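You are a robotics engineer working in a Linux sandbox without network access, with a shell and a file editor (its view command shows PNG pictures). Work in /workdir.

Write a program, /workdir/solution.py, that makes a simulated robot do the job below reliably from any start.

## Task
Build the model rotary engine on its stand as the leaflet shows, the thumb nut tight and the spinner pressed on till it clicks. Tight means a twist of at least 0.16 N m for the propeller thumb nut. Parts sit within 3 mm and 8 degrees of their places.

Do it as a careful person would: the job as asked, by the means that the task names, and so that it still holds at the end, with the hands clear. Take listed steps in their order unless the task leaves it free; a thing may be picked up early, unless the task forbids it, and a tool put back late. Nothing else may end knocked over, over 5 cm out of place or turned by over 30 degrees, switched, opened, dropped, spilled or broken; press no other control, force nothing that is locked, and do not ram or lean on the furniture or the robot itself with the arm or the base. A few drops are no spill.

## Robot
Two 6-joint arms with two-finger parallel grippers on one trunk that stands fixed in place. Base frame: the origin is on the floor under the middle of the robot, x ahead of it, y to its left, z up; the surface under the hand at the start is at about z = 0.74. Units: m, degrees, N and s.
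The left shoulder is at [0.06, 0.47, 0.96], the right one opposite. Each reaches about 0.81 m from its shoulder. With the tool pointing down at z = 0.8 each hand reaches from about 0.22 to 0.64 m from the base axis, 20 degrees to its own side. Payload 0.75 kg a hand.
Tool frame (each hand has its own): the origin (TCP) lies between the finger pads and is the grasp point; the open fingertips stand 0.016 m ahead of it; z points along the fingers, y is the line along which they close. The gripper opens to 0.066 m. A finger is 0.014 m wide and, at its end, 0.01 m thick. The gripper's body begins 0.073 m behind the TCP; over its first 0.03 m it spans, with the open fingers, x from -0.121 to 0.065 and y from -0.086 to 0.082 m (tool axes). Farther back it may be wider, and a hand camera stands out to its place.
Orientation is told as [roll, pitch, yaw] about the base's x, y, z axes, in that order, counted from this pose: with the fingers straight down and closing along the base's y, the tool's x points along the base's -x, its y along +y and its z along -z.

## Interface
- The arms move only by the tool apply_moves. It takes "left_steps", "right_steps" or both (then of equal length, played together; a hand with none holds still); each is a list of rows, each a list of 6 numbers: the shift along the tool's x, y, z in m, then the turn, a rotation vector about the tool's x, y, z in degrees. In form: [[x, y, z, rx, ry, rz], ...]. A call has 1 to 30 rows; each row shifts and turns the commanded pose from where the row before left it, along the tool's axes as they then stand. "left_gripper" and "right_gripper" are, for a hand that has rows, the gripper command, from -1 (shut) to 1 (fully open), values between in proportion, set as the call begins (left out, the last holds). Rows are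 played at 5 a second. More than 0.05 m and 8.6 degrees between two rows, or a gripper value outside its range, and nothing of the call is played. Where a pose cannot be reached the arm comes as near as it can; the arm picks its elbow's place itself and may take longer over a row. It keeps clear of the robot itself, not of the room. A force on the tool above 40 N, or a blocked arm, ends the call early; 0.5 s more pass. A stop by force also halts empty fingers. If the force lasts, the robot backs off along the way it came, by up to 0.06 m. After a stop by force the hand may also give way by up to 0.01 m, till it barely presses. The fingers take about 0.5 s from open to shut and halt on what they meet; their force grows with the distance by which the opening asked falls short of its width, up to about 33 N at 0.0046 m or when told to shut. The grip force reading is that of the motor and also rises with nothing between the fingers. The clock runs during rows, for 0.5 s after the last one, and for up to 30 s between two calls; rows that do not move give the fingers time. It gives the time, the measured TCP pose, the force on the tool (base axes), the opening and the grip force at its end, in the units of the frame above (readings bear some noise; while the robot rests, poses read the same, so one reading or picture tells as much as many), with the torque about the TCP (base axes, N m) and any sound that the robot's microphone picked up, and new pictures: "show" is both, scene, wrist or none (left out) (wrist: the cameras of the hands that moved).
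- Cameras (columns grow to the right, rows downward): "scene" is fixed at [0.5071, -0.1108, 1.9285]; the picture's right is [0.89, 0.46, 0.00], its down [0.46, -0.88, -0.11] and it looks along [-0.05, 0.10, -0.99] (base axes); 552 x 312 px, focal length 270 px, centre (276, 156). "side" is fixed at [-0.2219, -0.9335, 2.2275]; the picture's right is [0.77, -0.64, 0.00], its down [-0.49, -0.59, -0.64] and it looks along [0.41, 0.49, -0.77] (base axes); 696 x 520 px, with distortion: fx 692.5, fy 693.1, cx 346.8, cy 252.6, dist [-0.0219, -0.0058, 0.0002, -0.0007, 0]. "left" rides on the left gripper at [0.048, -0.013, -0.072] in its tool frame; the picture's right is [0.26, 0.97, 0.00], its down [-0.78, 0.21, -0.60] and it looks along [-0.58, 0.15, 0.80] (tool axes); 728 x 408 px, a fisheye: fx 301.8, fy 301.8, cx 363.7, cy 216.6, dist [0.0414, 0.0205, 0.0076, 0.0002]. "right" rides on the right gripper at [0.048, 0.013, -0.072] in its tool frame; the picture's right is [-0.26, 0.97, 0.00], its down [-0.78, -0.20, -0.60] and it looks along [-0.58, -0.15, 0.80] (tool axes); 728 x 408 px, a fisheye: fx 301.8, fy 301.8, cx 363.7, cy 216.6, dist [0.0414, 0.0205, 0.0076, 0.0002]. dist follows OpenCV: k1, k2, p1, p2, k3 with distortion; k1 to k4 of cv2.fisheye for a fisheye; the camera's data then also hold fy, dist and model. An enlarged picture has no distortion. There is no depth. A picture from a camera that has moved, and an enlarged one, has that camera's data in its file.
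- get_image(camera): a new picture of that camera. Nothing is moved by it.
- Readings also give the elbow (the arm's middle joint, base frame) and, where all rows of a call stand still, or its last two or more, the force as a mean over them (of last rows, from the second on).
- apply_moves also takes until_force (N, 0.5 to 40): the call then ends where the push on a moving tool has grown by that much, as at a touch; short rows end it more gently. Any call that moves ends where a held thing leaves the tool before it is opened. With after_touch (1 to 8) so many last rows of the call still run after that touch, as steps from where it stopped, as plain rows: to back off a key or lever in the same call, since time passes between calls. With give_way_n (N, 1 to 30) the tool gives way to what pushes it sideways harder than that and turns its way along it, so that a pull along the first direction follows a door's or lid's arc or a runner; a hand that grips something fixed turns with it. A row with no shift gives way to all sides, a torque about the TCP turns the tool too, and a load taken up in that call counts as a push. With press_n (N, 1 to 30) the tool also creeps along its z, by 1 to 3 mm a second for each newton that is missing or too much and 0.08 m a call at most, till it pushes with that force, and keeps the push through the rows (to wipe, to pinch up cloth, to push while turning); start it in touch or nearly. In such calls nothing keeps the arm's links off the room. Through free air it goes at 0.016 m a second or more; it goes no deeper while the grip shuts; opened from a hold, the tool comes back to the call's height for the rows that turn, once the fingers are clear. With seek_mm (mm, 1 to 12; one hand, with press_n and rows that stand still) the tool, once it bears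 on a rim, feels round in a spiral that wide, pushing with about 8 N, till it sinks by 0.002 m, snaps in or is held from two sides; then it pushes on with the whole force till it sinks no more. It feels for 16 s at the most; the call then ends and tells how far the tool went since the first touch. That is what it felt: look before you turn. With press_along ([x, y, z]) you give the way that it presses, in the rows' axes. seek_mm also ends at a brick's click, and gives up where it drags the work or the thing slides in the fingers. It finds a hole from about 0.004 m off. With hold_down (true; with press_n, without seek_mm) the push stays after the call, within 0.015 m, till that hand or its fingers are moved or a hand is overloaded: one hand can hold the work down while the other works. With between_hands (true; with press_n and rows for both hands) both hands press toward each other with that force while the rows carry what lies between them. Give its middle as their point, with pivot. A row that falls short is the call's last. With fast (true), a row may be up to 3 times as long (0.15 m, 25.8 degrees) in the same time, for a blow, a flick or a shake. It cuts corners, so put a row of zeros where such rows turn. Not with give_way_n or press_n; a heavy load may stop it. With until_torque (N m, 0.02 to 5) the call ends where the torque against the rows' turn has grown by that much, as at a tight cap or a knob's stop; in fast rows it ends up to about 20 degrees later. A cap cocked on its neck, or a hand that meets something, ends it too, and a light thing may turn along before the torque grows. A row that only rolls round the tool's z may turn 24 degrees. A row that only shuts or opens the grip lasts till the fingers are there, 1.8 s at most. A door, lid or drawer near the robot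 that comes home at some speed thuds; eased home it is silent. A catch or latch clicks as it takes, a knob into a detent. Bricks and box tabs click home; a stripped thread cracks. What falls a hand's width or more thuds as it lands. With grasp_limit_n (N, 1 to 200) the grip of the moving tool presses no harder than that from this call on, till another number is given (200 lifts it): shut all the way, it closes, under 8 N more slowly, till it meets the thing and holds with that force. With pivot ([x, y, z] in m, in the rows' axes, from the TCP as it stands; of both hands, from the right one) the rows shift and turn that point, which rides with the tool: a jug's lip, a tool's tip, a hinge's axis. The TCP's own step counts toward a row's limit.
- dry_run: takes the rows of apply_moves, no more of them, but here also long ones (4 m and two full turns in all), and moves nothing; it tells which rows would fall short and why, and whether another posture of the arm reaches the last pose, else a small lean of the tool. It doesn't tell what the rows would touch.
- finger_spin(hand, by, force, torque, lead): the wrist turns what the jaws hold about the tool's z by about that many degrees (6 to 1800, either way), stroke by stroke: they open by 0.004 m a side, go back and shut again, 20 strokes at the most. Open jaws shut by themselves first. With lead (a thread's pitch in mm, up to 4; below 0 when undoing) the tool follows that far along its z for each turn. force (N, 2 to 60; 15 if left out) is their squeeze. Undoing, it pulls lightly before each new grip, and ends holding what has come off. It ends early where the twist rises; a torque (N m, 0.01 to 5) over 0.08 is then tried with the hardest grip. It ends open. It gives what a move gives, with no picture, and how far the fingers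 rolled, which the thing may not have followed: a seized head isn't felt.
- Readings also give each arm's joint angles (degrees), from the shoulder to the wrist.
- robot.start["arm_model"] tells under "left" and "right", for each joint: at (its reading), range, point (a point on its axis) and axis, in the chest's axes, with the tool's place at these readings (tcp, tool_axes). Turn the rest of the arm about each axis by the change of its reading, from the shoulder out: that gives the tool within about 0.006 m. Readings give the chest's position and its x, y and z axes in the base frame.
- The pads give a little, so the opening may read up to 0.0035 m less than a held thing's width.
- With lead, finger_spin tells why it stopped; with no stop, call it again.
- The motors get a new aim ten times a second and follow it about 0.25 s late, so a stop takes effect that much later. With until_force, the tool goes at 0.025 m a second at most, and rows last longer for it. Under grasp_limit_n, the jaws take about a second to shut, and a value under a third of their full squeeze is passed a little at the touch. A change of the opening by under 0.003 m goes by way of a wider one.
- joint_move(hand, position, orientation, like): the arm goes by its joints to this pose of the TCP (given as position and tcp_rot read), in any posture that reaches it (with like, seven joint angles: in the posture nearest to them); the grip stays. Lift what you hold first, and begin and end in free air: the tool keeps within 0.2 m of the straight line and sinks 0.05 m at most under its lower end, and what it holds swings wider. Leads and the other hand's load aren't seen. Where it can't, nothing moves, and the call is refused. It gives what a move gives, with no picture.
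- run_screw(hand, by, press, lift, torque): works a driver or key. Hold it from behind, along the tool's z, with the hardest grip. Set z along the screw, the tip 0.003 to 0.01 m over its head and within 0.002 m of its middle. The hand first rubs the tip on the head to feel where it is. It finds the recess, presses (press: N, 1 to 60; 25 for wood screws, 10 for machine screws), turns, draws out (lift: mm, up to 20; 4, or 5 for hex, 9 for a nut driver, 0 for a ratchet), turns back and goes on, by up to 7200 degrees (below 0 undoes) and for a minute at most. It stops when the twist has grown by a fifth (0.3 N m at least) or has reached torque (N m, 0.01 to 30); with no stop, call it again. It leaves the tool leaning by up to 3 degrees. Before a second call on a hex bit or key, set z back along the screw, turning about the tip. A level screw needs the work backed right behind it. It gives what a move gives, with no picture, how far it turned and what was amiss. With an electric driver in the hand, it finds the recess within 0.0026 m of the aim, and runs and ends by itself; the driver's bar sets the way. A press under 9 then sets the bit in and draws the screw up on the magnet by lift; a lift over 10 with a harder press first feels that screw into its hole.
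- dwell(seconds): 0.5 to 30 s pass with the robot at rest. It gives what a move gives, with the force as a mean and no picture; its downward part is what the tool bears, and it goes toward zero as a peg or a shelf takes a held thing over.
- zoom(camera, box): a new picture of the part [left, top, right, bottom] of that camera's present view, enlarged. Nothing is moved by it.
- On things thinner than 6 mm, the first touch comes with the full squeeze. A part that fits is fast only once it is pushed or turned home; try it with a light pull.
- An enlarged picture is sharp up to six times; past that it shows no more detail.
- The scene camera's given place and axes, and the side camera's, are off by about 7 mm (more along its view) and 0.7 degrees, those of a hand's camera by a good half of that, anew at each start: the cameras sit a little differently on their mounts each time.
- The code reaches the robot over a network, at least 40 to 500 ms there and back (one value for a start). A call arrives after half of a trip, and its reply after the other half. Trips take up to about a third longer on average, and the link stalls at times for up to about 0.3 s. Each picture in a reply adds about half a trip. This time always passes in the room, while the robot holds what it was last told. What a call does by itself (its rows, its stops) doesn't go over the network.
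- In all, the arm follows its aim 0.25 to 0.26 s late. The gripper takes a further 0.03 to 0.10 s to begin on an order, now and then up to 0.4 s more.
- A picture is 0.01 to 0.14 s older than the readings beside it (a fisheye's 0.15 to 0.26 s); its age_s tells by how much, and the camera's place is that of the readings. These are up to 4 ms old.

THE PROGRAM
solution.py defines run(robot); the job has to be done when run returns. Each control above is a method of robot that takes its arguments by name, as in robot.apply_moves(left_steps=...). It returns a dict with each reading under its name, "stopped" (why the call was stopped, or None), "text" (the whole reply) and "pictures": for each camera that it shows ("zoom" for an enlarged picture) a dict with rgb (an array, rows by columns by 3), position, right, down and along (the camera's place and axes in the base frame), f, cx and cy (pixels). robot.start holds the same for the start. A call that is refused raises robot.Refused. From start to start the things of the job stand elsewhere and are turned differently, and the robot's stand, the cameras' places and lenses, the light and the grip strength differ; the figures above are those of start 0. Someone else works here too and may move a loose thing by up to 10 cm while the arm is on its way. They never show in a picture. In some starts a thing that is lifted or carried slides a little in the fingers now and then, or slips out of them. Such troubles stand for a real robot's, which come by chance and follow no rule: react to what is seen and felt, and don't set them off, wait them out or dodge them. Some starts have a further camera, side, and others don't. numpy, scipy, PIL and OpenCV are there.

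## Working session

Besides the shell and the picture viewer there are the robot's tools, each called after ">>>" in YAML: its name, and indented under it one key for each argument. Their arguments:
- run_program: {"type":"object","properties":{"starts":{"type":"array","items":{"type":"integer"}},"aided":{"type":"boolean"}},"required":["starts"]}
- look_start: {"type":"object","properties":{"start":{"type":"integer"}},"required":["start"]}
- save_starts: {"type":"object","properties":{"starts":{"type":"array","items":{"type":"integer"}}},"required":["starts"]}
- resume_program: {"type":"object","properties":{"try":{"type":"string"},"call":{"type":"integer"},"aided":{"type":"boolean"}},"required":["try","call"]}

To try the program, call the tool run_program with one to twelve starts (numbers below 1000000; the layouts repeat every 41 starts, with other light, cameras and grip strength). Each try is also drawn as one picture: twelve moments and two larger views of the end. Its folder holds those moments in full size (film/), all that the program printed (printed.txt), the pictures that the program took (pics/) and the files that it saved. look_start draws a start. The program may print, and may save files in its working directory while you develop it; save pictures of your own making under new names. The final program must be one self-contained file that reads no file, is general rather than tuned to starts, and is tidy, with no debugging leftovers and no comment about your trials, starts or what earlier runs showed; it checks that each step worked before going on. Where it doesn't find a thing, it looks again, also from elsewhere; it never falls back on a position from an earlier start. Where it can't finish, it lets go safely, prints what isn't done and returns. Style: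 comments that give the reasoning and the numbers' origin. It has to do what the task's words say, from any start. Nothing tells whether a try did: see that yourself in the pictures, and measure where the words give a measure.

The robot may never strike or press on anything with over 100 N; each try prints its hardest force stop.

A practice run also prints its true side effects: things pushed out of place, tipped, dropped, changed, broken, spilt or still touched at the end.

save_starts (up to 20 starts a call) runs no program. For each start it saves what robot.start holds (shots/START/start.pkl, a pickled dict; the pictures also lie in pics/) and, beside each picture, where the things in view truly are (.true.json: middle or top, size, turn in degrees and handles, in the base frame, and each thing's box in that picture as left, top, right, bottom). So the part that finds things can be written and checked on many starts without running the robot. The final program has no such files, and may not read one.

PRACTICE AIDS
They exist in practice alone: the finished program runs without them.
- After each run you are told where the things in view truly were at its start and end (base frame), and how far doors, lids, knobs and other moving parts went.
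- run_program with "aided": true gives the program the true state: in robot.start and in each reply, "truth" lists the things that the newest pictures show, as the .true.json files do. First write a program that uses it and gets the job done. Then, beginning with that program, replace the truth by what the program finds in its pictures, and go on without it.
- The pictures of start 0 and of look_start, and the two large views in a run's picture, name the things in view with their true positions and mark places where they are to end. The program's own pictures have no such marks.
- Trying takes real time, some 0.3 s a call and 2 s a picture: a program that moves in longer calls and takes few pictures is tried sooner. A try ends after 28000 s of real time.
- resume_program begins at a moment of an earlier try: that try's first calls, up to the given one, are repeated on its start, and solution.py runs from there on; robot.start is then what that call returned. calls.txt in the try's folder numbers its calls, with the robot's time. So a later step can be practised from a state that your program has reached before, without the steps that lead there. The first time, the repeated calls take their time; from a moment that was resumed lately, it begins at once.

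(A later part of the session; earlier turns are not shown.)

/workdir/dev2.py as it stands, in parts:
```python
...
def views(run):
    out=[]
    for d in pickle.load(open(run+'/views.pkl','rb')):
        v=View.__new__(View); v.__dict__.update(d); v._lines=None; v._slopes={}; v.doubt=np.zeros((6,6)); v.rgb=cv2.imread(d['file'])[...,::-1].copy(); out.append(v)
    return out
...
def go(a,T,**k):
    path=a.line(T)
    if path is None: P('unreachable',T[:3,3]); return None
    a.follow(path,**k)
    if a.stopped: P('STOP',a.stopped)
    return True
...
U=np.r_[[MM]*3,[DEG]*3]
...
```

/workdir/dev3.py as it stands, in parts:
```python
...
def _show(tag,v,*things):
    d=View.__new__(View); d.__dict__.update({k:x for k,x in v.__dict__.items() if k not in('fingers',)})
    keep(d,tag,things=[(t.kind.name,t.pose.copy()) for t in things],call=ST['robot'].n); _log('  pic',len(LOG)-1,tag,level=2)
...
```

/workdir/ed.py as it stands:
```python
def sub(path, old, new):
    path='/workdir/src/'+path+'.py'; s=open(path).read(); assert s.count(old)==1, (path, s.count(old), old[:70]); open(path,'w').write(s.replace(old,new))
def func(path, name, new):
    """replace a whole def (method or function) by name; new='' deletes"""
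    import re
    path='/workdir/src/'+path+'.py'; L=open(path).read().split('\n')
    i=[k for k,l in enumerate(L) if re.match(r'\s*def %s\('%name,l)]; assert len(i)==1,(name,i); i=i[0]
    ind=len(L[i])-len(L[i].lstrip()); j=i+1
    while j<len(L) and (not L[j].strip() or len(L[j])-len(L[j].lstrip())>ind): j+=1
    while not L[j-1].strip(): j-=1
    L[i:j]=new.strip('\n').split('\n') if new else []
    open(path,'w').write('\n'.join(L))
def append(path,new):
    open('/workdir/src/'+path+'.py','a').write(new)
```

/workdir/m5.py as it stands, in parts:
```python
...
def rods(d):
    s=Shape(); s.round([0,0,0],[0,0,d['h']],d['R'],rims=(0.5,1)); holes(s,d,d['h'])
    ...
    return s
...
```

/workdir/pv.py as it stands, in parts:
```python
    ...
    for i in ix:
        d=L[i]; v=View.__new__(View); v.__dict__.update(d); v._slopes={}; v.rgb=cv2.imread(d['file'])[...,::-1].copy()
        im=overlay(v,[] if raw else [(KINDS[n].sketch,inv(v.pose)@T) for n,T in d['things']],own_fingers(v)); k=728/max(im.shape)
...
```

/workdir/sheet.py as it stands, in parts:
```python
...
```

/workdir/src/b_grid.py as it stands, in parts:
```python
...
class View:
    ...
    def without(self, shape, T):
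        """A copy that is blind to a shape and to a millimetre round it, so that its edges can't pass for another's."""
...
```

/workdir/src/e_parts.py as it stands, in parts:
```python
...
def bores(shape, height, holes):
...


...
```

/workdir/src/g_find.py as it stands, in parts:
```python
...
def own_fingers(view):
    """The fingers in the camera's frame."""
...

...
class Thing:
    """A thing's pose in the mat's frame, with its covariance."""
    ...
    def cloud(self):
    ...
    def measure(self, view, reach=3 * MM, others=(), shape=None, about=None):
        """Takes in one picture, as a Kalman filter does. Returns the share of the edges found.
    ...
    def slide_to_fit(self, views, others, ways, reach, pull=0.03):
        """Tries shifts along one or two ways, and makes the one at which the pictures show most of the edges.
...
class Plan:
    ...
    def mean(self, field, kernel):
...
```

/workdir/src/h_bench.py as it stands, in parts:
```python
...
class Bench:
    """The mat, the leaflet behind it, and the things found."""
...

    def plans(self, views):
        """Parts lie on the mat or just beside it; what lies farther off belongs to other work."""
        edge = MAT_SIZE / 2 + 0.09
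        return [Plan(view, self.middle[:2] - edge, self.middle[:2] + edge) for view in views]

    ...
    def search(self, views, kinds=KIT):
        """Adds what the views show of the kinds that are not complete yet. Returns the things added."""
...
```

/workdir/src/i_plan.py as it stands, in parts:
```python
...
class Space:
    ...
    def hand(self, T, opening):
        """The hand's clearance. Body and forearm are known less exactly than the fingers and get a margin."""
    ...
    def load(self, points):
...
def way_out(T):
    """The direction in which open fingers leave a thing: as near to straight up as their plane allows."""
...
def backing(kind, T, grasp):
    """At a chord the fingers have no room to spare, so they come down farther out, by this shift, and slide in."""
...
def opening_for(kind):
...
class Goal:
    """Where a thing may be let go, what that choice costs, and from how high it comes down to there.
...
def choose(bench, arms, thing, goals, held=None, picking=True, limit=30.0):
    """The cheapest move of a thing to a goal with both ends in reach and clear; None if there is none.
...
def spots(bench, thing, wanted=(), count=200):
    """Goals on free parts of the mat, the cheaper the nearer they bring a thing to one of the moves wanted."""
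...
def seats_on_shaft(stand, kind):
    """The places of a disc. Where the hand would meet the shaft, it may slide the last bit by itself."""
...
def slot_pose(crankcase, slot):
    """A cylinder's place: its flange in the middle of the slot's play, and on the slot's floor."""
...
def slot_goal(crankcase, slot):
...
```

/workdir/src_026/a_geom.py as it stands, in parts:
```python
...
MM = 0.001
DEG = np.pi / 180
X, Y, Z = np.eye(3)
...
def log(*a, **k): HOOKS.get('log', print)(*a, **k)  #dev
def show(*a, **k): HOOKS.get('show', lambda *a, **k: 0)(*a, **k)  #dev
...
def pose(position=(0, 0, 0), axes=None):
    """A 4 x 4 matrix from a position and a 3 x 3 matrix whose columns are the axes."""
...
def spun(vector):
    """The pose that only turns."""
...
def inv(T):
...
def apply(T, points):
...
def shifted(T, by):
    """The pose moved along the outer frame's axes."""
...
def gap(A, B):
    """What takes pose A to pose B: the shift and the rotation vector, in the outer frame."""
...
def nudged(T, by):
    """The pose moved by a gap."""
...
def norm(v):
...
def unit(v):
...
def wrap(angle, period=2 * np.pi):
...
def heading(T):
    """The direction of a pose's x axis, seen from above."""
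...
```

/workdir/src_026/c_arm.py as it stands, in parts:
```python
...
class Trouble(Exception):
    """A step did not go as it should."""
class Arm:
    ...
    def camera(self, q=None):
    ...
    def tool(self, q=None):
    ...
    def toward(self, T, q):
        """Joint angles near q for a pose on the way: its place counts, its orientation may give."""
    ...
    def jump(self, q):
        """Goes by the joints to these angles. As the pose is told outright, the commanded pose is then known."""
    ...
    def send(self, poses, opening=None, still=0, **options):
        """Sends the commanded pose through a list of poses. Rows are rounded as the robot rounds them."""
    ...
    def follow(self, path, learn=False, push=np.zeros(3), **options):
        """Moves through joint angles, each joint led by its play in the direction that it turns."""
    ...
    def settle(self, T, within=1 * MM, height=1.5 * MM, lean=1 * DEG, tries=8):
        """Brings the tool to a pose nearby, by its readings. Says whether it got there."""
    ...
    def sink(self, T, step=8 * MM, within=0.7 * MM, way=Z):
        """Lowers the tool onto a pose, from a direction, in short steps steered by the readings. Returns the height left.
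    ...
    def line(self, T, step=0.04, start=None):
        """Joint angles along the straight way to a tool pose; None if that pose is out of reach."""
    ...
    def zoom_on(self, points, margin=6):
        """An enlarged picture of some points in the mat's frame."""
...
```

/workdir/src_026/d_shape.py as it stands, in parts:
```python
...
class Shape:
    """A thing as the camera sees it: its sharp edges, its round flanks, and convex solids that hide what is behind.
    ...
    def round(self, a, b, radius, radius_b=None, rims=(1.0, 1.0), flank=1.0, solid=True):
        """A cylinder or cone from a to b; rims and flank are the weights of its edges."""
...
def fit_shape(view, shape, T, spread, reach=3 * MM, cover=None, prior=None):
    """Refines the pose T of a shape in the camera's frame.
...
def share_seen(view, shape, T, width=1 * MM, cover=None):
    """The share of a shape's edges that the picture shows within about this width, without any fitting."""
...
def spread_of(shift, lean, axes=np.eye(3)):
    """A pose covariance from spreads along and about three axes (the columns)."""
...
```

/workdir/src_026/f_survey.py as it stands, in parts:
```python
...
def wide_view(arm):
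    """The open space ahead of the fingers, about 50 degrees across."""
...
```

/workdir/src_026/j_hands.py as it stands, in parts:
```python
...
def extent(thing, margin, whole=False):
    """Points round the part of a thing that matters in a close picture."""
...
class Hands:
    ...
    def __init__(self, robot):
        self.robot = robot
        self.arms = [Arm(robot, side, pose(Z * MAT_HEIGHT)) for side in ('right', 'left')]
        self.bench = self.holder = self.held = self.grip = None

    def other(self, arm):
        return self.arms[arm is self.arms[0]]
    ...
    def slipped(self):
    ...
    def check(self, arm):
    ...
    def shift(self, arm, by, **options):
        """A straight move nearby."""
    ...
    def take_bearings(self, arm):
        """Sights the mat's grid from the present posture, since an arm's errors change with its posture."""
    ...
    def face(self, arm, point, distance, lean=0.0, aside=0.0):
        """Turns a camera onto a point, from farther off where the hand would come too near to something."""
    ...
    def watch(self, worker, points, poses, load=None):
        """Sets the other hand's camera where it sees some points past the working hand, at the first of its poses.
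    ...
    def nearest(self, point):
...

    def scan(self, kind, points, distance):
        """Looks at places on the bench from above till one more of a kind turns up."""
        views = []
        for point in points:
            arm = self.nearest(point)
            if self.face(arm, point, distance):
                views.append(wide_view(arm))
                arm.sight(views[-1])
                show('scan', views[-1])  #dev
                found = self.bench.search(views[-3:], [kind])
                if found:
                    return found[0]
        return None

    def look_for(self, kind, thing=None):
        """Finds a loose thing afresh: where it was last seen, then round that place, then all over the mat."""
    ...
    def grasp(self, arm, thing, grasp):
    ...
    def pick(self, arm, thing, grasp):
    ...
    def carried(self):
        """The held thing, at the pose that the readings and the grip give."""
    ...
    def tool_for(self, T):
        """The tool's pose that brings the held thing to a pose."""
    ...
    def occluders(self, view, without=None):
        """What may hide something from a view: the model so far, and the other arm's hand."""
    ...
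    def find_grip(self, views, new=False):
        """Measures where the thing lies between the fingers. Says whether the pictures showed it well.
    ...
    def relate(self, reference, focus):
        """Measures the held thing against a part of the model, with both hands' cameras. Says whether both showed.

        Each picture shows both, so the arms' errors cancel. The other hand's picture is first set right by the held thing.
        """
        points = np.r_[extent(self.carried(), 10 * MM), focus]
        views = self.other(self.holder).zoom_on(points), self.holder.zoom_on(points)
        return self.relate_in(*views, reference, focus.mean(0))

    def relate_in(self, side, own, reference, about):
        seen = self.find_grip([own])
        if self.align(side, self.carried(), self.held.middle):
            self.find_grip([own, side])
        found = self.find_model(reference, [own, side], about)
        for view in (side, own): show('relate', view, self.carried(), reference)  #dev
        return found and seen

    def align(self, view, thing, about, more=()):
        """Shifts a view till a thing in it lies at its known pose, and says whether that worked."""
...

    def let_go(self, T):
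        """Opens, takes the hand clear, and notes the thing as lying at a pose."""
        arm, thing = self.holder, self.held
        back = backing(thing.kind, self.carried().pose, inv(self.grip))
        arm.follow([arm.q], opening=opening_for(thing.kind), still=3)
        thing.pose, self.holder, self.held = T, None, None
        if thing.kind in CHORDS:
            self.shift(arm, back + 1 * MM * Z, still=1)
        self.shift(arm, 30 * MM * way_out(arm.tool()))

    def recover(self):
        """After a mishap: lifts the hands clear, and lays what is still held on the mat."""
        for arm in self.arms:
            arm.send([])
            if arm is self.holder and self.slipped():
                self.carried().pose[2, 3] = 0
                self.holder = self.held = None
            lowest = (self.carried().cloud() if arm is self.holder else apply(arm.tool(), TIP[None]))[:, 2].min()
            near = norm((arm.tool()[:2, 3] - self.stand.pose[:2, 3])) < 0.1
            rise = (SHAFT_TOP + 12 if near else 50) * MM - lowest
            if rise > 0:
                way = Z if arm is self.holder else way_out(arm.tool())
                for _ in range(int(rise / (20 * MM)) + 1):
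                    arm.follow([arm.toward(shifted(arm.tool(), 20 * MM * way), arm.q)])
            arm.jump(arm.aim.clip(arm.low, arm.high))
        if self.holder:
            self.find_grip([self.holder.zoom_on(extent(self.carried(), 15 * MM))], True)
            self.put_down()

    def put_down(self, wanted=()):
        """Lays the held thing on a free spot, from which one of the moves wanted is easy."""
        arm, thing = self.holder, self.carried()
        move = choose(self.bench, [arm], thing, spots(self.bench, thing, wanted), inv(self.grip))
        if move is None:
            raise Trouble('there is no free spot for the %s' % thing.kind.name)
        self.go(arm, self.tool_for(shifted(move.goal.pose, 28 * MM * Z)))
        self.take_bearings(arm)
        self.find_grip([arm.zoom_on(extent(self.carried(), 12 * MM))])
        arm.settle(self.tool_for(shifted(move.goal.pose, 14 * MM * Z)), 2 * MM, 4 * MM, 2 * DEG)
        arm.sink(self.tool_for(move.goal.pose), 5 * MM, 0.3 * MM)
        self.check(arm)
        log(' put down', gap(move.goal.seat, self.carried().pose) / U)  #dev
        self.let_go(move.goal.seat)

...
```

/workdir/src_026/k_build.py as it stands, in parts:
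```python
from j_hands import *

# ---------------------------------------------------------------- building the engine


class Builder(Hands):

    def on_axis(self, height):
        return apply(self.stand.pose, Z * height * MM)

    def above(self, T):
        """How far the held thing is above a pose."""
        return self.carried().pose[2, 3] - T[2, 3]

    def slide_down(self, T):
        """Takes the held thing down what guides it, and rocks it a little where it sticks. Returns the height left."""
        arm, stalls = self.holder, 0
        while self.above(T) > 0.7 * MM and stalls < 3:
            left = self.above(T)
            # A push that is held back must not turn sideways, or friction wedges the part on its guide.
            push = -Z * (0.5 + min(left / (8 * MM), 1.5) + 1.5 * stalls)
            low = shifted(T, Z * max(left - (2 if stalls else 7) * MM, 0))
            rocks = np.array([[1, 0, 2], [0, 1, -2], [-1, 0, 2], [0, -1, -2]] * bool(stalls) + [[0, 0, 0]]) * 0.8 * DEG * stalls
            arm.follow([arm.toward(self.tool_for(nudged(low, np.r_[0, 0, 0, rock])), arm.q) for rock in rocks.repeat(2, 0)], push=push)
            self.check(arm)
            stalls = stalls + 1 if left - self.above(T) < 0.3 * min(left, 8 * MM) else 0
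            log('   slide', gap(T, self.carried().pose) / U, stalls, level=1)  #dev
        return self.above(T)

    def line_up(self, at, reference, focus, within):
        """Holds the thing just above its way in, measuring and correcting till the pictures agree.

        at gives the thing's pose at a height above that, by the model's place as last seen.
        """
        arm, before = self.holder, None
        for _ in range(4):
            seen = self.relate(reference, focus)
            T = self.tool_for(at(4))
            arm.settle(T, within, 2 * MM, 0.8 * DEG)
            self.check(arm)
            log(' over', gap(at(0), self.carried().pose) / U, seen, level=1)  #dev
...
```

```bash
cd /workdir; python3 - <<'E'
from ed import *
sub('j_hands',"""        self.bench = self.holder = self.held = self.grip = None
""","""        self.bench = self.holder = self.held = self.grip = None
        self.guide = None       # the pose in which the held thing sits on a shaft or in a slot, while it does
""")
func('j_hands','relate','''
    def relate(self, reference, focus, anchor):
        """Measures the held thing against a part of the model, with both hands' cameras. Says whether both showed.

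        Each picture shows both, so the arms' errors cancel. The other hand's picture is first set right by the held thing.
        """
        points = np.r_[extent(self.carried(), 10 * MM), focus]
        side, own = self.other(self.holder).zoom_on(points), self.holder.zoom_on(points)
        seen = self.find_grip([own])
        if self.align(side, self.carried(), self.held.middle):
            self.find_grip([own, side])
        views = [view.without(self.held.kind.sketch, self.carried().pose) for view in (own, side)]
        found = self.find_model(reference, views, focus.mean(0), anchor)
        for view in (side, own): show('relate', view, self.carried(), reference)  #dev
        return found and seen
''')
func('j_hands','relate_in','')
func('j_hands','find_model','''
    def find_model(self, reference, views, about, anchor, reach=3 * MM):
        """Follows the model by one of its parts, for the stand is heavy but loose. Says whether that part showed.

        The search begins at the same anchor each time, so that one wrong fit can't lead on to a worse one.
        """
        others, fit = [self.occluders(view, reference) for view in views], Thing(reference.kind, anchor, None)
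        fit.slide_to_fit(views, others, np.array([X, Y]), reach, 0.1)
        for step in (0.8 * MM, 0.6 * MM):
            fit.spread = spread_of(0.4 * MM, np.array([0.01, 0.01, 1]) * DEG)
            shares = [fit.measure(view, step, hiding, about=about) for view, hiding in zip(views, others)]
        step = gap(reference.pose, fit.pose)
        log('  model', gap(anchor, fit.pose)[[0, 1, 2, 5]] / U[[0, 1, 2, 5]], np.array(shares), level=1)  #dev
        if max(shares, default=0) < 0.4:
            return False
        for part in self.bench.things:
            if part.placed:
                part.pose = shifted(part.pose, step[:3] * [1, 1, 0])
        reference.pose = reference.pose @ spun(Z * step[5])
        if self.held:       # the model's height is known, so a difference there is the arm's
            self.grip = inv(self.holder.tool()) @ shifted(self.carried().pose, -Z * step[2])
        return True

    def look_round(self, points):
        """Two pictures of some points of the model, slantwise and from different sides."""
        views, arm = [], self.nearest(self.stand.middle)
        for aside in (-25 * DEG, 25 * DEG):
            if self.face(arm, points.mean(0), 0.27, 40 * DEG, aside):
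                self.take_bearings(arm)
                views.append(arm.zoom_on(points))
        return views

    def find_stand(self):
        """Measures the stand anew with empty hands, and searches the mat for it if it has been moved far."""
        for far in (False, True):
            stand = self.stand
            if far:
                self.bench.things, things = [], self.bench.things
                try:
                    moved = self.scan(STAND, self.places_round(stand.middle)[0], 0.36, things)
                finally:
                    self.bench.things = things
                if moved:
                    turned = wrap(heading(moved.pose) - heading(stand.pose), 120 * DEG)
                    change = pose(moved.pose[:3, 3] * [1, 1, 0]) @ spun(Z * turned) @ pose(-stand.pose[:3, 3] * [1, 1, 0])
                    for part in things:
                        part.pose = change @ part.pose if part.placed else part.pose
            views = self.look_round(np.r_[extent(stand, 10 * MM), [stand.middle + Z * SHAFT_TOP * MM]])
            found = self.find_model(stand, views, stand.middle + 80 * MM * Z, stand.pose, 8 * MM)
            for view in views: show('stand', view, stand)  #dev
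            if found:
                return
        raise Trouble('the stand is not to be seen')
''')
func('j_hands','scan','''
    def scan(self, kind, points, distance):
        """Looks at places on the bench from above till one more of a kind turns up."""
        views = []
        for point in points:
            arm = self.nearest(point)
            if self.face(arm, point, distance):
                views.append(wide_view(arm))
                arm.sight(views[-1])
                show('scan', views[-1])  #dev
                found = self.bench.search(views[-3:], [kind])
                if found:
                    return found[0]
        return None
''')
sub('j_hands',"""            if far:
                self.bench.things, things = [], self.bench.things
                try:
                    moved = self.scan(STAND, self.places_round(stand.middle)[0], 0.36, things)
                finally:
                    self.bench.things = things
                if moved:
                    turned = wrap(heading(moved.pose) - heading(stand.pose), 120 * DEG)
                    change = pose(moved.pose[:3, 3] * [1, 1, 0]) @ spun(Z * turned) @ pose(-stand.pose[:3, 3] * [1, 1, 0])
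                    for part in things:
                        part.pose = change @ part.pose if part.placed else part.pose
""","""            if far:
                arm, views = self.nearest(stand.middle), []
                for aside in (-15 * DEG, 15 * DEG):
                    if self.face(arm, stand.middle, 0.45, 0, aside):
                        views.append(wide_view(arm))
                for moved in Bench(self.bench.middle).search(views, [STAND]):
                    turned = wrap(heading(moved.pose) - heading(stand.pose), 120 * DEG)
                    change = pose(moved.pose[:3, 3] * [1, 1, 0]) @ spun(Z * turned) @ pose(-stand.pose[:3, 3] * [1, 1, 0])
                    for part in self.bench.things:
                        part.pose = change @ part.pose if part.placed else part.pose
""")
func('j_hands','let_go','''
    def let_go(self, T):
        """Opens, takes the hand clear, and notes the thing as lying at a pose."""
        arm, thing = self.holder, self.held
        back = backing(thing.kind, self.carried().pose, inv(self.grip))
        arm.follow([arm.q], opening=opening_for(thing.kind), still=3)
        thing.pose, self.holder, self.held, self.guide = T, None, None, None
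        if thing.kind in CHORDS:
            self.shift(arm, back + 1 * MM * Z, still=1)
        self.shift(arm, 30 * MM * way_out(arm.tool()))
''')
func('j_hands','recover','''
    def recover(self):
        """After a mishap: lifts the hands clear, and lays what is still held on the mat."""
        for arm in self.arms:
            arm.send([])
            if arm is self.holder and self.slipped():
                self.carried().pose[2, 3] = 0
                self.holder = self.held = self.guide = None
            if arm is self.holder and self.guide is not None:
                clear = (SHAFT_TOP + 10) * MM if self.held.kind is not CYLINDER else CRANKCASE.seat + 45 * MM
                path = arm.line(self.tool_for(shifted(self.guide, Z * (clear - self.guide[2, 3]))), 6 * MM)
                arm.follow(path or [arm.q], still=2)
                self.guide = None
            lowest = (self.carried().cloud() if arm is self.holder else apply(arm.tool(), TIP[None]))[:, 2].min()
            near = norm((arm.tool()[:2, 3] - self.stand.pose[:2, 3])) < 0.12
            rise = min((SHAFT_TOP + 10 if near else 40) * MM - lowest, 60 * MM)
            if rise > 0:
                way = Z if arm is self.holder else way_out(arm.tool())
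                arm.follow([arm.toward(shifted(arm.tool(), by * way), arm.q) for by in np.linspace(0, rise, 7)[1:]], still=2)
            arm.jump(arm.aim.clip(arm.low, arm.high))
        if self.holder:
            self.find_grip([self.holder.zoom_on(extent(self.carried(), 15 * MM))], True)
            self.put_down()
''')
func('j_hands','fetch','''
    def move_aside(self, thing):
        thing = self.look_for(thing.kind, thing)
        move = choose(self.bench, self.arms, thing, spots(self.bench, thing))
        if move is None:
            raise Trouble('the %s is in the way and can\\'t be moved' % thing.kind.name)
        self.pick(move.arm, thing, move.grasp)
        self.put_down()

    def fetch(self, kind, thing, goals):
        """Takes a thing in a grasp that reaches one of the goals, and returns that goal.

        Where no grasp serves both ends well, the thing is first laid elsewhere, or otherwise, on the mat.
        """
        for _ in range(8):
            thing = self.look_for(kind, thing)
            upper = self.bench.lying_on(thing)
            if upper:
                self.move_aside(upper)
                continue
            move, relay = choose(self.bench, self.arms, thing, goals), None
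            wanted = functools.cache(lambda: [move for arm in self.arms
                                              if (move := choose(self.bench, [arm], thing, goals, picking=False))])
            if (move is None or move.cost > 6) and wanted():
                relay = choose(self.bench, self.arms, thing, spots(self.bench, thing, wanted()),
                               limit=move.cost - 3 if move else 60)
            if not (move or relay):
                neighbour = self.bench.nearest_to(thing)
                if neighbour is None:
                    raise Trouble('no hand can take the %s as it lies' % kind.name)
                self.move_aside(neighbour)
                continue
            self.pick((relay or move).arm, thing, (relay or move).grasp)
            move = None if relay else choose(self.bench, [self.holder], thing, goals, inv(self.grip))
            if move:
                return move.goal
            self.bench.setbacks += not relay
            self.put_down(wanted())
        raise Trouble('no grasp brings the %s to its place' % kind.name)
''')
sub('j_hands',"choose(self.bench, [arm], thing, spots(self.bench, thing, wanted), inv(self.grip))","choose(self.bench, [arm], thing, spots(self.bench, thing, wanted), inv(self.grip), limit=80)")
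sub('h_bench',"""    def plans(self, views):""","""    def loose(self, kind=None):
        return [thing for thing in self.things
                if not thing.placed and thing.kind not in (PEG, PEDESTAL) and kind in (None, thing.kind)]

    def lying_on(self, thing):
        \"\"\"A loose thing that reaches over this one, if any does.\"\"\"
        own = thing.cloud()
        below = cKDTree(own[:, :2])
        for other in self.loose():
            points = other.cloud()
            points = points[below.query(points[:, :2], distance_upper_bound=2 * MM)[0] < 2 * MM]
            if other is not thing and len(points) > 12:
                under = own[cKDTree(points[:, :2]).query(own[:, :2], distance_upper_bound=3 * MM)[0] < 3 * MM]
                if points[:, 2].mean() > under[:, 2].mean():
                    return other
        return None

    def nearest_to(self, thing, within=30 * MM):
        \"\"\"The loose thing that comes nearest to this one, if any is near enough to hinder a hand.\"\"\"
        own = cKDTree(thing.cloud())
        gaps = {other: own.query(other.cloud())[0].min() for other in self.loose() if other is not thing}
        return min((other for other in gaps if gaps[other] < within), key=gaps.get, default=None)

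    def plans(self, views):""")
open('/workdir/src/k_build.py','w').write('''from j_hands import *

# ---------------------------------------------------------------- building the engine

SEATED = 1.8 * MM       # well within the 3 mm that are asked for
Pending = collections.namedtuple('Pending', 'thing on_reference reference rise')


class Builder(Hands):

    def __init__(self, robot):
        super().__init__(robot)
        self.pending = None     # the part that has been brought to the model, but isn't known to be seated yet

    def on_axis(self, height):
        return apply(self.stand.pose, Z * height * MM)

    def above(self, T):
        """How far the held thing is above a pose."""
        return self.carried().pose[2, 3] - T[2, 3]

    def look_at_grip(self):
        return self.find_grip([self.holder.zoom_on(extent(self.carried(), 10 * MM))])

    # ---- into a slot or onto the shaft

    def line_up(self, at, reference, focus, anchor, within):
        """Holds the thing just above its way in, measuring and correcting till the pictures agree.

        at gives the thing's pose at a height above that, by the model's place as last seen.
        """
        arm, before, unseen = self.holder, None, 0
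        for _ in range(4):
            seen = self.relate(reference, focus, anchor)
            unseen += not seen
            if unseen > 2:
                raise Trouble('the %s and the %s do not show together' % (self.held.kind.name, reference.kind.name))
            T = self.tool_for(at(4))
            arm.settle(T, within, 2 * MM, 0.8 * DEG)
            self.check(arm)
            log(' over', gap(at(0), self.carried().pose) / U, seen, level=1)  #dev
            if seen and before is not None and norm(gap(before, T) / np.r_[[1 * MM] * 3, [1.5 * DEG] * 3]) < 1:
                return
            before = T

    def enter(self, at, reference, focus, depth, doubt):
        """Lowers the held thing so many millimetres into its way in, and makes sure that it went.

        What lands on a rim either holds the hand up or tips between the fingers, which only a picture tells.
        The other hand's camera is unsure along its line of sight, by doubt, so further tries vary the aim that way.
        """
        arm, anchor = self.holder, reference.pose
        sight = unit((self.other(arm).camera()[:3, 3] - focus.mean(0)) * [1, 1, 0])
        self.take_bearings(arm)
        for aside in np.array([0, 1, -1, 0, 2, -2])[:, None] * doubt * sight:
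            def aim(height):
                return shifted(at(height), aside)

            self.line_up(aim, reference, focus, anchor, 0.45 * MM)
            self.guide = at(0)
            arm.sink(self.tool_for(aim(-depth)), (0.4 * depth + 0.8) * MM, 0.7 * MM)
            self.check(arm)
            felt = gap(at(0), self.carried().pose) / U  #dev
            self.look_at_grip()
            log(' entry', felt[:3], 'seen', gap(at(0), self.carried().pose) / U)  #dev
            if self.above(at(0)) < -0.55 * depth * MM:
                return
            arm.follow(arm.line(self.tool_for(at(8)), 4 * MM) or [arm.q], still=2)
        raise Trouble('the %s does not find its way in' % self.held.kind.name)

    def slide_down(self, T):
        """Takes the held thing down what guides it to a pose, and rocks it a little where it sticks."""
        arm = self.holder
        for _ in range(3):
            stalls = 0
            while self.above(T) > 0.7 * MM and stalls < 3:
                left = self.above(T)
                # A push that is held back must not turn sideways, or friction wedges the part on its guide.
                push = -Z * (0.5 + min(left / (8 * MM), 1.5) + 1.5 * stalls)
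                low = shifted(T, Z * max(left - (2 if stalls else 7) * MM, 0))
                rocks = np.array([[1, 0, 2], [0, 1, -2], [-1, 0, 2], [0, -1, -2]] * bool(stalls) + [[0, 0, 0]]) * 0.8 * DEG * stalls
                arm.follow([arm.toward(self.tool_for(nudged(low, np.r_[0, 0, 0, rock])), arm.q) for rock in rocks.repeat(2, 0)], push=push)
                self.check(arm)
                stalls = stalls + 1 if left - self.above(T) < 0.3 * min(left, 8 * MM) else 0
                log('   slide', gap(T, self.carried().pose) / U, stalls, level=1)  #dev
            self.look_at_grip()
            log(' down', gap(T, self.carried().pose) / U)  #dev
            if self.above(T) < SEATED:
                return

    def thread(self, goal, depth=8):
        """Threads the held disc onto the shaft, or the mounting ring onto the rods. Returns the goal's pose."""
        arm, kind, on_stand = self.holder, self.held.kind, inv(self.stand.pose) @ goal.pose
        entry = ROD_TOP if kind is RING else SHAFT_TOP

        def at(height):
            return self.stand.pose @ pose(Z * (entry + height) * MM, on_stand[:3, :3])

        self.go(arm, self.tool_for(at(SHAFT_TOP + 14 - entry)))
        self.pending = Pending(self.held, pose(Z * kind.seat, on_stand[:3, :3]), self.stand, SHAFT_TOP * MM - kind.seat)
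        focus = np.array([self.on_axis(entry - drop) for drop in range(0, 32, 2)])
        self.watch(arm, focus, [self.tool_for(at(4)), self.tool_for(goal.pose)], kind.sketch)
        if kind is RING:
            self.guide = at(0)
            arm.follow(arm.line(self.tool_for(at(14)), 8 * MM) or [arm.q], learn=True, still=2)
        self.enter(at, self.stand, focus, depth, 1 * MM)
        return self.stand.pose @ on_stand

    def bring_disc(self, kind):
        goal = self.fetch(kind, next(iter(self.bench.loose(kind)), None), seats_on_shaft(self.stand, kind))
        T = self.thread(goal)
        self.slide_down(T)
        self.let_go(shifted(T, Z * (kind.seat - T[2, 3])))

    def best_cylinder(self, goal):
        """The loose cylinder that is easiest to bring to a slot, as far as is known."""
        loose, best = self.bench.loose(CYLINDER), None
        for thing in loose:
            move = choose(self.bench, self.arms, thing, [goal], limit=best[0] - 0.3 if best else 8)
            best = (move.cost, thing) if move else best
        if best:
            return best[1]
        wanted = choose(self.bench, self.arms, Thing(CYLINDER, pose(Z), None), [goal], picking=False)
        return min(loose, key=lambda thing: norm(thing.middle - (wanted.arm.shoulder if wanted else 0)), default=None)

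    def bring_cylinder(self, slot):
        case = self.bench.all(CRANKCASE)[0]
        goal = slot_goal(case, slot)
        self.fetch(CYLINDER, self.best_cylinder(goal), [goal])
        arm = self.holder

        def at(height):     # the slots are 16 mm deep
            return shifted(slot_pose(case.pose, slot), (16 + height) * MM * Z)

        self.go(arm, self.tool_for(at(12)))
        self.pending = Pending(self.held, slot_pose(np.eye(4), slot), case, 18 * MM)
        flange = apply(at(0), np.array([[x, y, z] for x in (-1, 6) for y in (-7, 0, 7) for z in (-7, 2, 12)]) * MM)
        self.watch(arm, flange, [self.tool_for(at(4)), self.tool_for(at(-16))])
        self.enter(at, case, extent(case, 2 * MM), 4, 0.25 * MM)
        self.slide_down(at(-16))
        self.let_go(at(-16))

    # ---- making sure

    def find_placed(self, pending, at_once):
        """Looks for a part at its seat or somewhat above. Returns its height above the seat, or None.

        at_once begins with the cameras where they are.
        """
        thing, reference, rise = pending.thing, pending.reference, pending.rise
        seat, fit = reference.pose @ pending.on_reference, Thing(thing.kind, thing.pose, None)
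        about = reference.middle if thing.kind is CYLINDER else self.on_axis(SHAFT_TOP - 10)
        points = np.concatenate([extent(Thing(thing.kind, shifted(seat, Z * up), None), 8 * MM) for up in (0, rise)] + [[about + Z * 15 * MM]])
        for near in (True, False)[not at_once:]:
            views = [arm.zoom_on(points) for arm in self.arms] if near else self.look_round(points)
            for view in views:
                self.align(view, reference, about, [(thing.kind.sketch, seat)])
            others, fits = [self.occluders(view, thing) for view in views], []
            for up in np.arange(0, rise + 3 * MM, 6 * MM) if views else ():
                fit = Thing(thing.kind, shifted(seat, Z * up), None)
                fit.slide_to_fit(views, others, Z[None], 3 * MM)
                fits.append((fit.seen(views, width=0.7 * MM, others=others) + 0.05 * (up == 0), up, fit))
            if fits:
                fit = max(fits)[2]
                for reach in (2 * MM, 1 * MM):
                    fit.spread = spread_of(0.7 * MM, np.array([1.5, 1.5, 2]) * DEG)
                    shares = [fit.measure(view, reach, hiding) for view, hiding in zip(views, others)]
                log(' placed', gap(seat, fit.pose) / U, np.array(shares))  #dev
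                for view in views: show('placed', view, fit)  #dev
                height = fit.pose[2, 3] - seat[2, 3]
                # It takes better evidence to grasp a part again than to leave it be.
                if max(shares) > 0.42 and (height < SEATED or not near or min(shares) > 0.42):
                    thing.pose = fit.pose if height > SEATED else seat
                    return height
        return None

    def seat_again(self, pending):
        """Takes hold of a part that has stuck on its way down, and slides it on."""
        thing, seat = pending.thing, pending.reference.pose @ pending.on_reference
        goals = [Goal(shifted(seat, Z * slide * MM), slide / 2, 0) for slide in (0, 4, 8, 16, 28)
                 if slide * MM < thing.pose[2, 3] - seat[2, 3] - 1 * MM]
        move = choose(self.bench, self.arms, thing, goals)
        if move is None:
            raise Trouble('the %s has stuck where no hand can take it' % thing.kind.name)
        self.grasp(move.arm, thing, move.grasp)
        self.guide = seat
        self.look_at_grip()
        self.slide_down(move.goal.pose)
        self.let_go(seat)

    def fit(self, bring, *arguments):
        """Brings a part to the model, unless a slip has left it there, and sees to it that it is seated."""
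        height = self.pending and self.find_placed(self.pending, False)
        if height is None:
            self.pending = None
            bring(*arguments)
            height = self.find_placed(self.pending, True)
        for _ in range(3):
            if height is None or height < SEATED:       # it can't have left its guide, even if it doesn't show
                self.pending.thing.placed, self.pending = True, None
                return
            self.seat_again(self.pending)
            height = self.find_placed(self.pending, False)
        raise Trouble('the %s does not go down to its seat' % self.pending.thing.kind.name)

    def attempt(self, step, *arguments):
        """Does a step, and after a mishap begins it anew."""
        self.bench.setbacks = 0
        for mishaps in itertools.count():
            try:
                if mishaps:
                    self.pending = None if self.holder and not self.slipped() else self.pending
                    self.recover()
                    self.find_stand()
                return step(*arguments)
            except (Trouble, self.robot.Refused) as trouble:
                log('TROUBLE', trouble)  #dev
                self.bench.setbacks += 1
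                if mishaps == 5:
                    raise
''')
func('g_find','seen','''
    def seen(self, views, T=None, width=1 * MM, shape=None, others=None):
        """The share of its edges that the pictures show. others gives for each of them what else may hide it."""
        T, shape = self.pose if T is None else T, shape or self.kind.sketch
        covers = map(cover_of, views, others) if others else map(own_fingers, views)
        return np.mean([share_seen(view, shape, inv(view.pose) @ T, width, cover) for view, cover in zip(views, covers)])
''')
E
sed -i 's/v._lines=None; v._slopes={};/v._lines=None; v.blind=None; v._slopes={};/' dev2.py; sed -i 's/v._slopes={}; v.rgb/v._slopes={}; v.blind=None; v.rgb/' pv.py; sed -i "s/if k not in('fingers',)/if k not in('fingers','blind')/" dev3.py
python3 pv.py '026*start48' 3 0.6 243-244 237-240r; python3 - <<'E'
import pickle
L=pickle.load(open('/workdir/runs/026_start48/views.pkl','rb'))
print([(i,d['tag'][:4]) for i,d in enumerate(L) if 235<=i<=250 or i>294])
E
```

```text
[(235, 'bear'), (236, 'bear'), (237, 'insp'), (238, 'insp'), (239, 'bear'), (240, 'befo'), (241, 'grip'), (242, 'bear'), (243, 'rela'), (244, 'rela'), (245, 'rela'), (246, 'rela'), (247, 'rela'), (248, 'rela'), (249, 'rela'), (250, 'rela'), (295, 'bear'), (296, 'insp'), (297, 'insp'), (298, 'bear'), (299, 'befo'), (300, 'grip'), (301, 'bear'), (302, 'rela'), (303, 'rela'), (304, 'rela'), (305, 'rela'), (306, 'rela'), (307, 'rela'), (308, 'rela'), (309, 'rela'), (310, 'h'), (311, 'h'), (312, 'h')]
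```

```bash
cd /workdir; python3 pv.py '026*start48' 3 0.6 237 244 249 297 302 303
```

```text
(no output)
```

View /workdir/v/a.png

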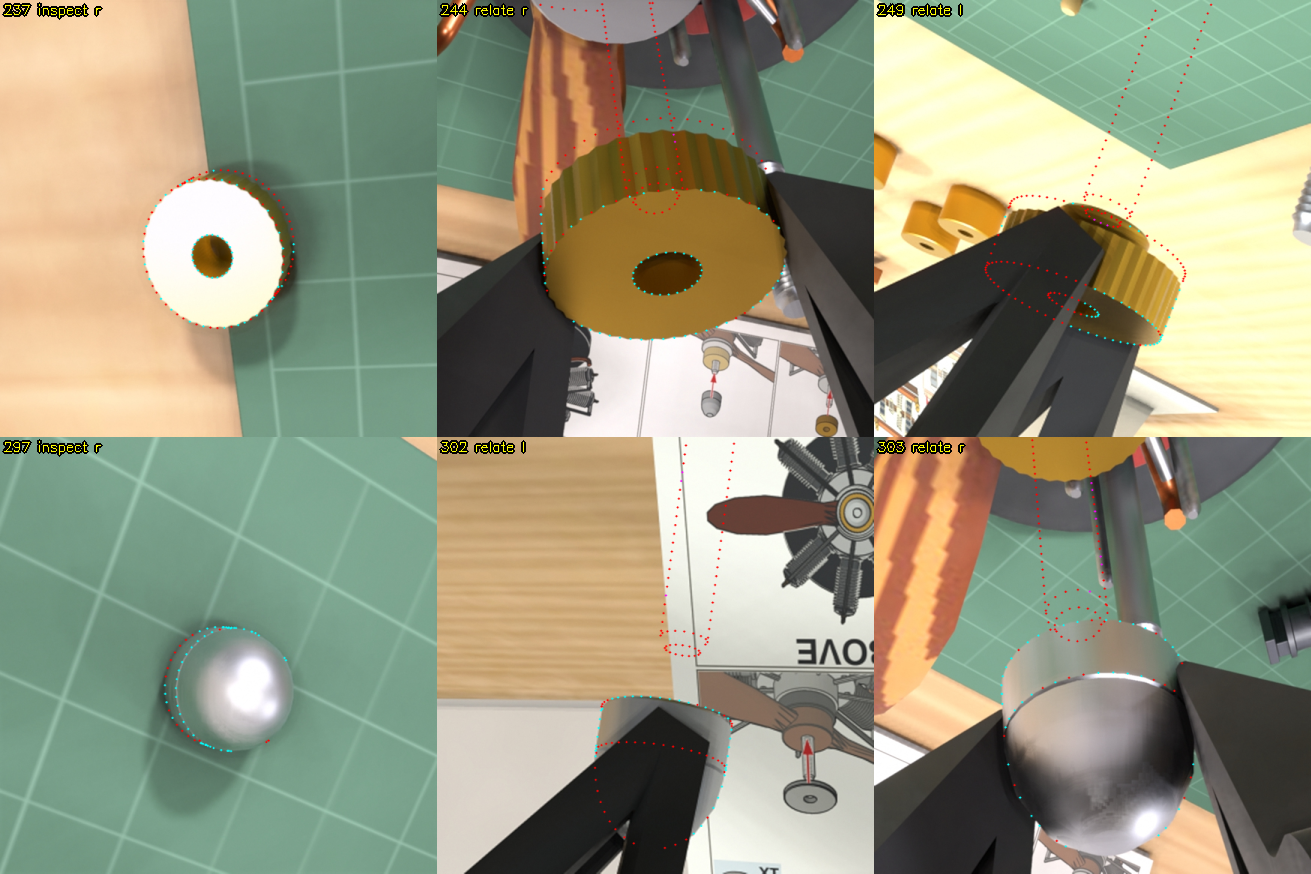

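```bash
cd /workdir; grep -h "thumb nut" runs/02*/log.txt | grep -E "merit" | sed 's/  */ /g' | cut -c1-100 | sort -u | head -12; python3 - <<'E'
from dev3 import *
V=views('runs/026_start48')
def nut(c,rc,t,R=15.0):
    s=Shape(); s.round([0,0,11-t],[0,0,11],R,rims=(0.7,1),flank=0.7); s.round([0,0,11-t-c],[0,0,11-t],rc,rims=(1,0),flank=1); bores(s,11,False); return s
vs=[V[i] for i in (243,244,245,246,247,248,249,250,251)]
def sc(*p):
    s=nut(*p); return np.mean([fit_shape(v,s,inv(v.pose)@v.things[0][1],spread_of(0.5*MM,1*DEG),1*MM,own_fingers(v))[2] for v in vs])
print([(t,round(sc(3,9,t),3)) for t in (7,8,8.5,9,9.5,10)])
print([(c,r,round(sc(c,r,9),3)) for c in (2,3,4,5) for r in (7,8,9,10,11)])
print([(R,round(sc(3,9,9,R),3)) for R in (14.6,14.8,15,15.2)])
E
```

```text
0|1098|1445 inspect thumb nut [ 370.33 -406.77 2.74] z [-0. 0. 1.] merit 0.70
1|42|72 thumb nut [ 371.37 -124.77 2.36] yaw 3 tilt 0 merit 0.78
1|42|72 thumb nut [522.39 14.12 2.82] yaw 1 tilt 0 merit 0.71
1|42|72 thumb nut [522.5 14.12 3.04] yaw -10 tilt 0 merit 0.74
1|42|72 thumb nut [523. 14.6 2. ] yaw 1 tilt 0 merit 0.70
1|42|74 thumb nut [ 370.29 -409.37 -3.48] yaw 0 tilt 7 merit 0.83
1|42|75 thumb nut [ 370.34 -409.14 -3.65] yaw 0 tilt 7 merit 0.82
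1|42|76 thumb nut [522.31 14.19 2.9 ] yaw 6 tilt 0 merit 0.81
1|42|76 thumb nut [522.68 14.44 2.39] yaw 0 tilt 0 merit 0.76
1|42|77 thumb nut [522.67 14.41 2.15] yaw 0 tilt 0 merit 0.76
1|43|73 thumb nut [ 371.34 -124.72 2.75] yaw -1 tilt 0 merit 0.76
[(7, np.float64(0.5)), (8, np.float64(0.518)), (8.5, np.float64(0.552)), (9, np.float64(0.603)), (9.5, np.float64(0.541)), (10, np.float64(0.506))]
[(2, 7, np.float64(0.621)), (2, 8, np.float64(0.629)), (2, 9, np.float64(0.616)), (2, 10, np.float64(0.624)), (2, 11, np.float64(0.618)), (3, 7, np.float64(0.623)), (3, 8, np.float64(0.611)), (3, 9, np.float64(0.603)), (3, 10, np.float64(0.61)), (3, 11, np.float64(0.593)), (4, 7, np.float64(0.616)), (4, 8, np.float64(0.605)), (4, 9, np.float64(0.604)), (4, 10, np.float64(0.601)), (4, 11, np.float64(0.591)), (5, 7, np.float64(0.625)), (5, 8, np.float64(0.603)), (5, 9, np.float64(0.586)), (5, 10, np.float64(0.58)), (5, 11, np.float64(0.558))]
[(14.6, np.float64(0.547)), (14.8, np.float64(0.603)), (15, np.float64(0.603)), (15.2, np.float64(0.571))]
```

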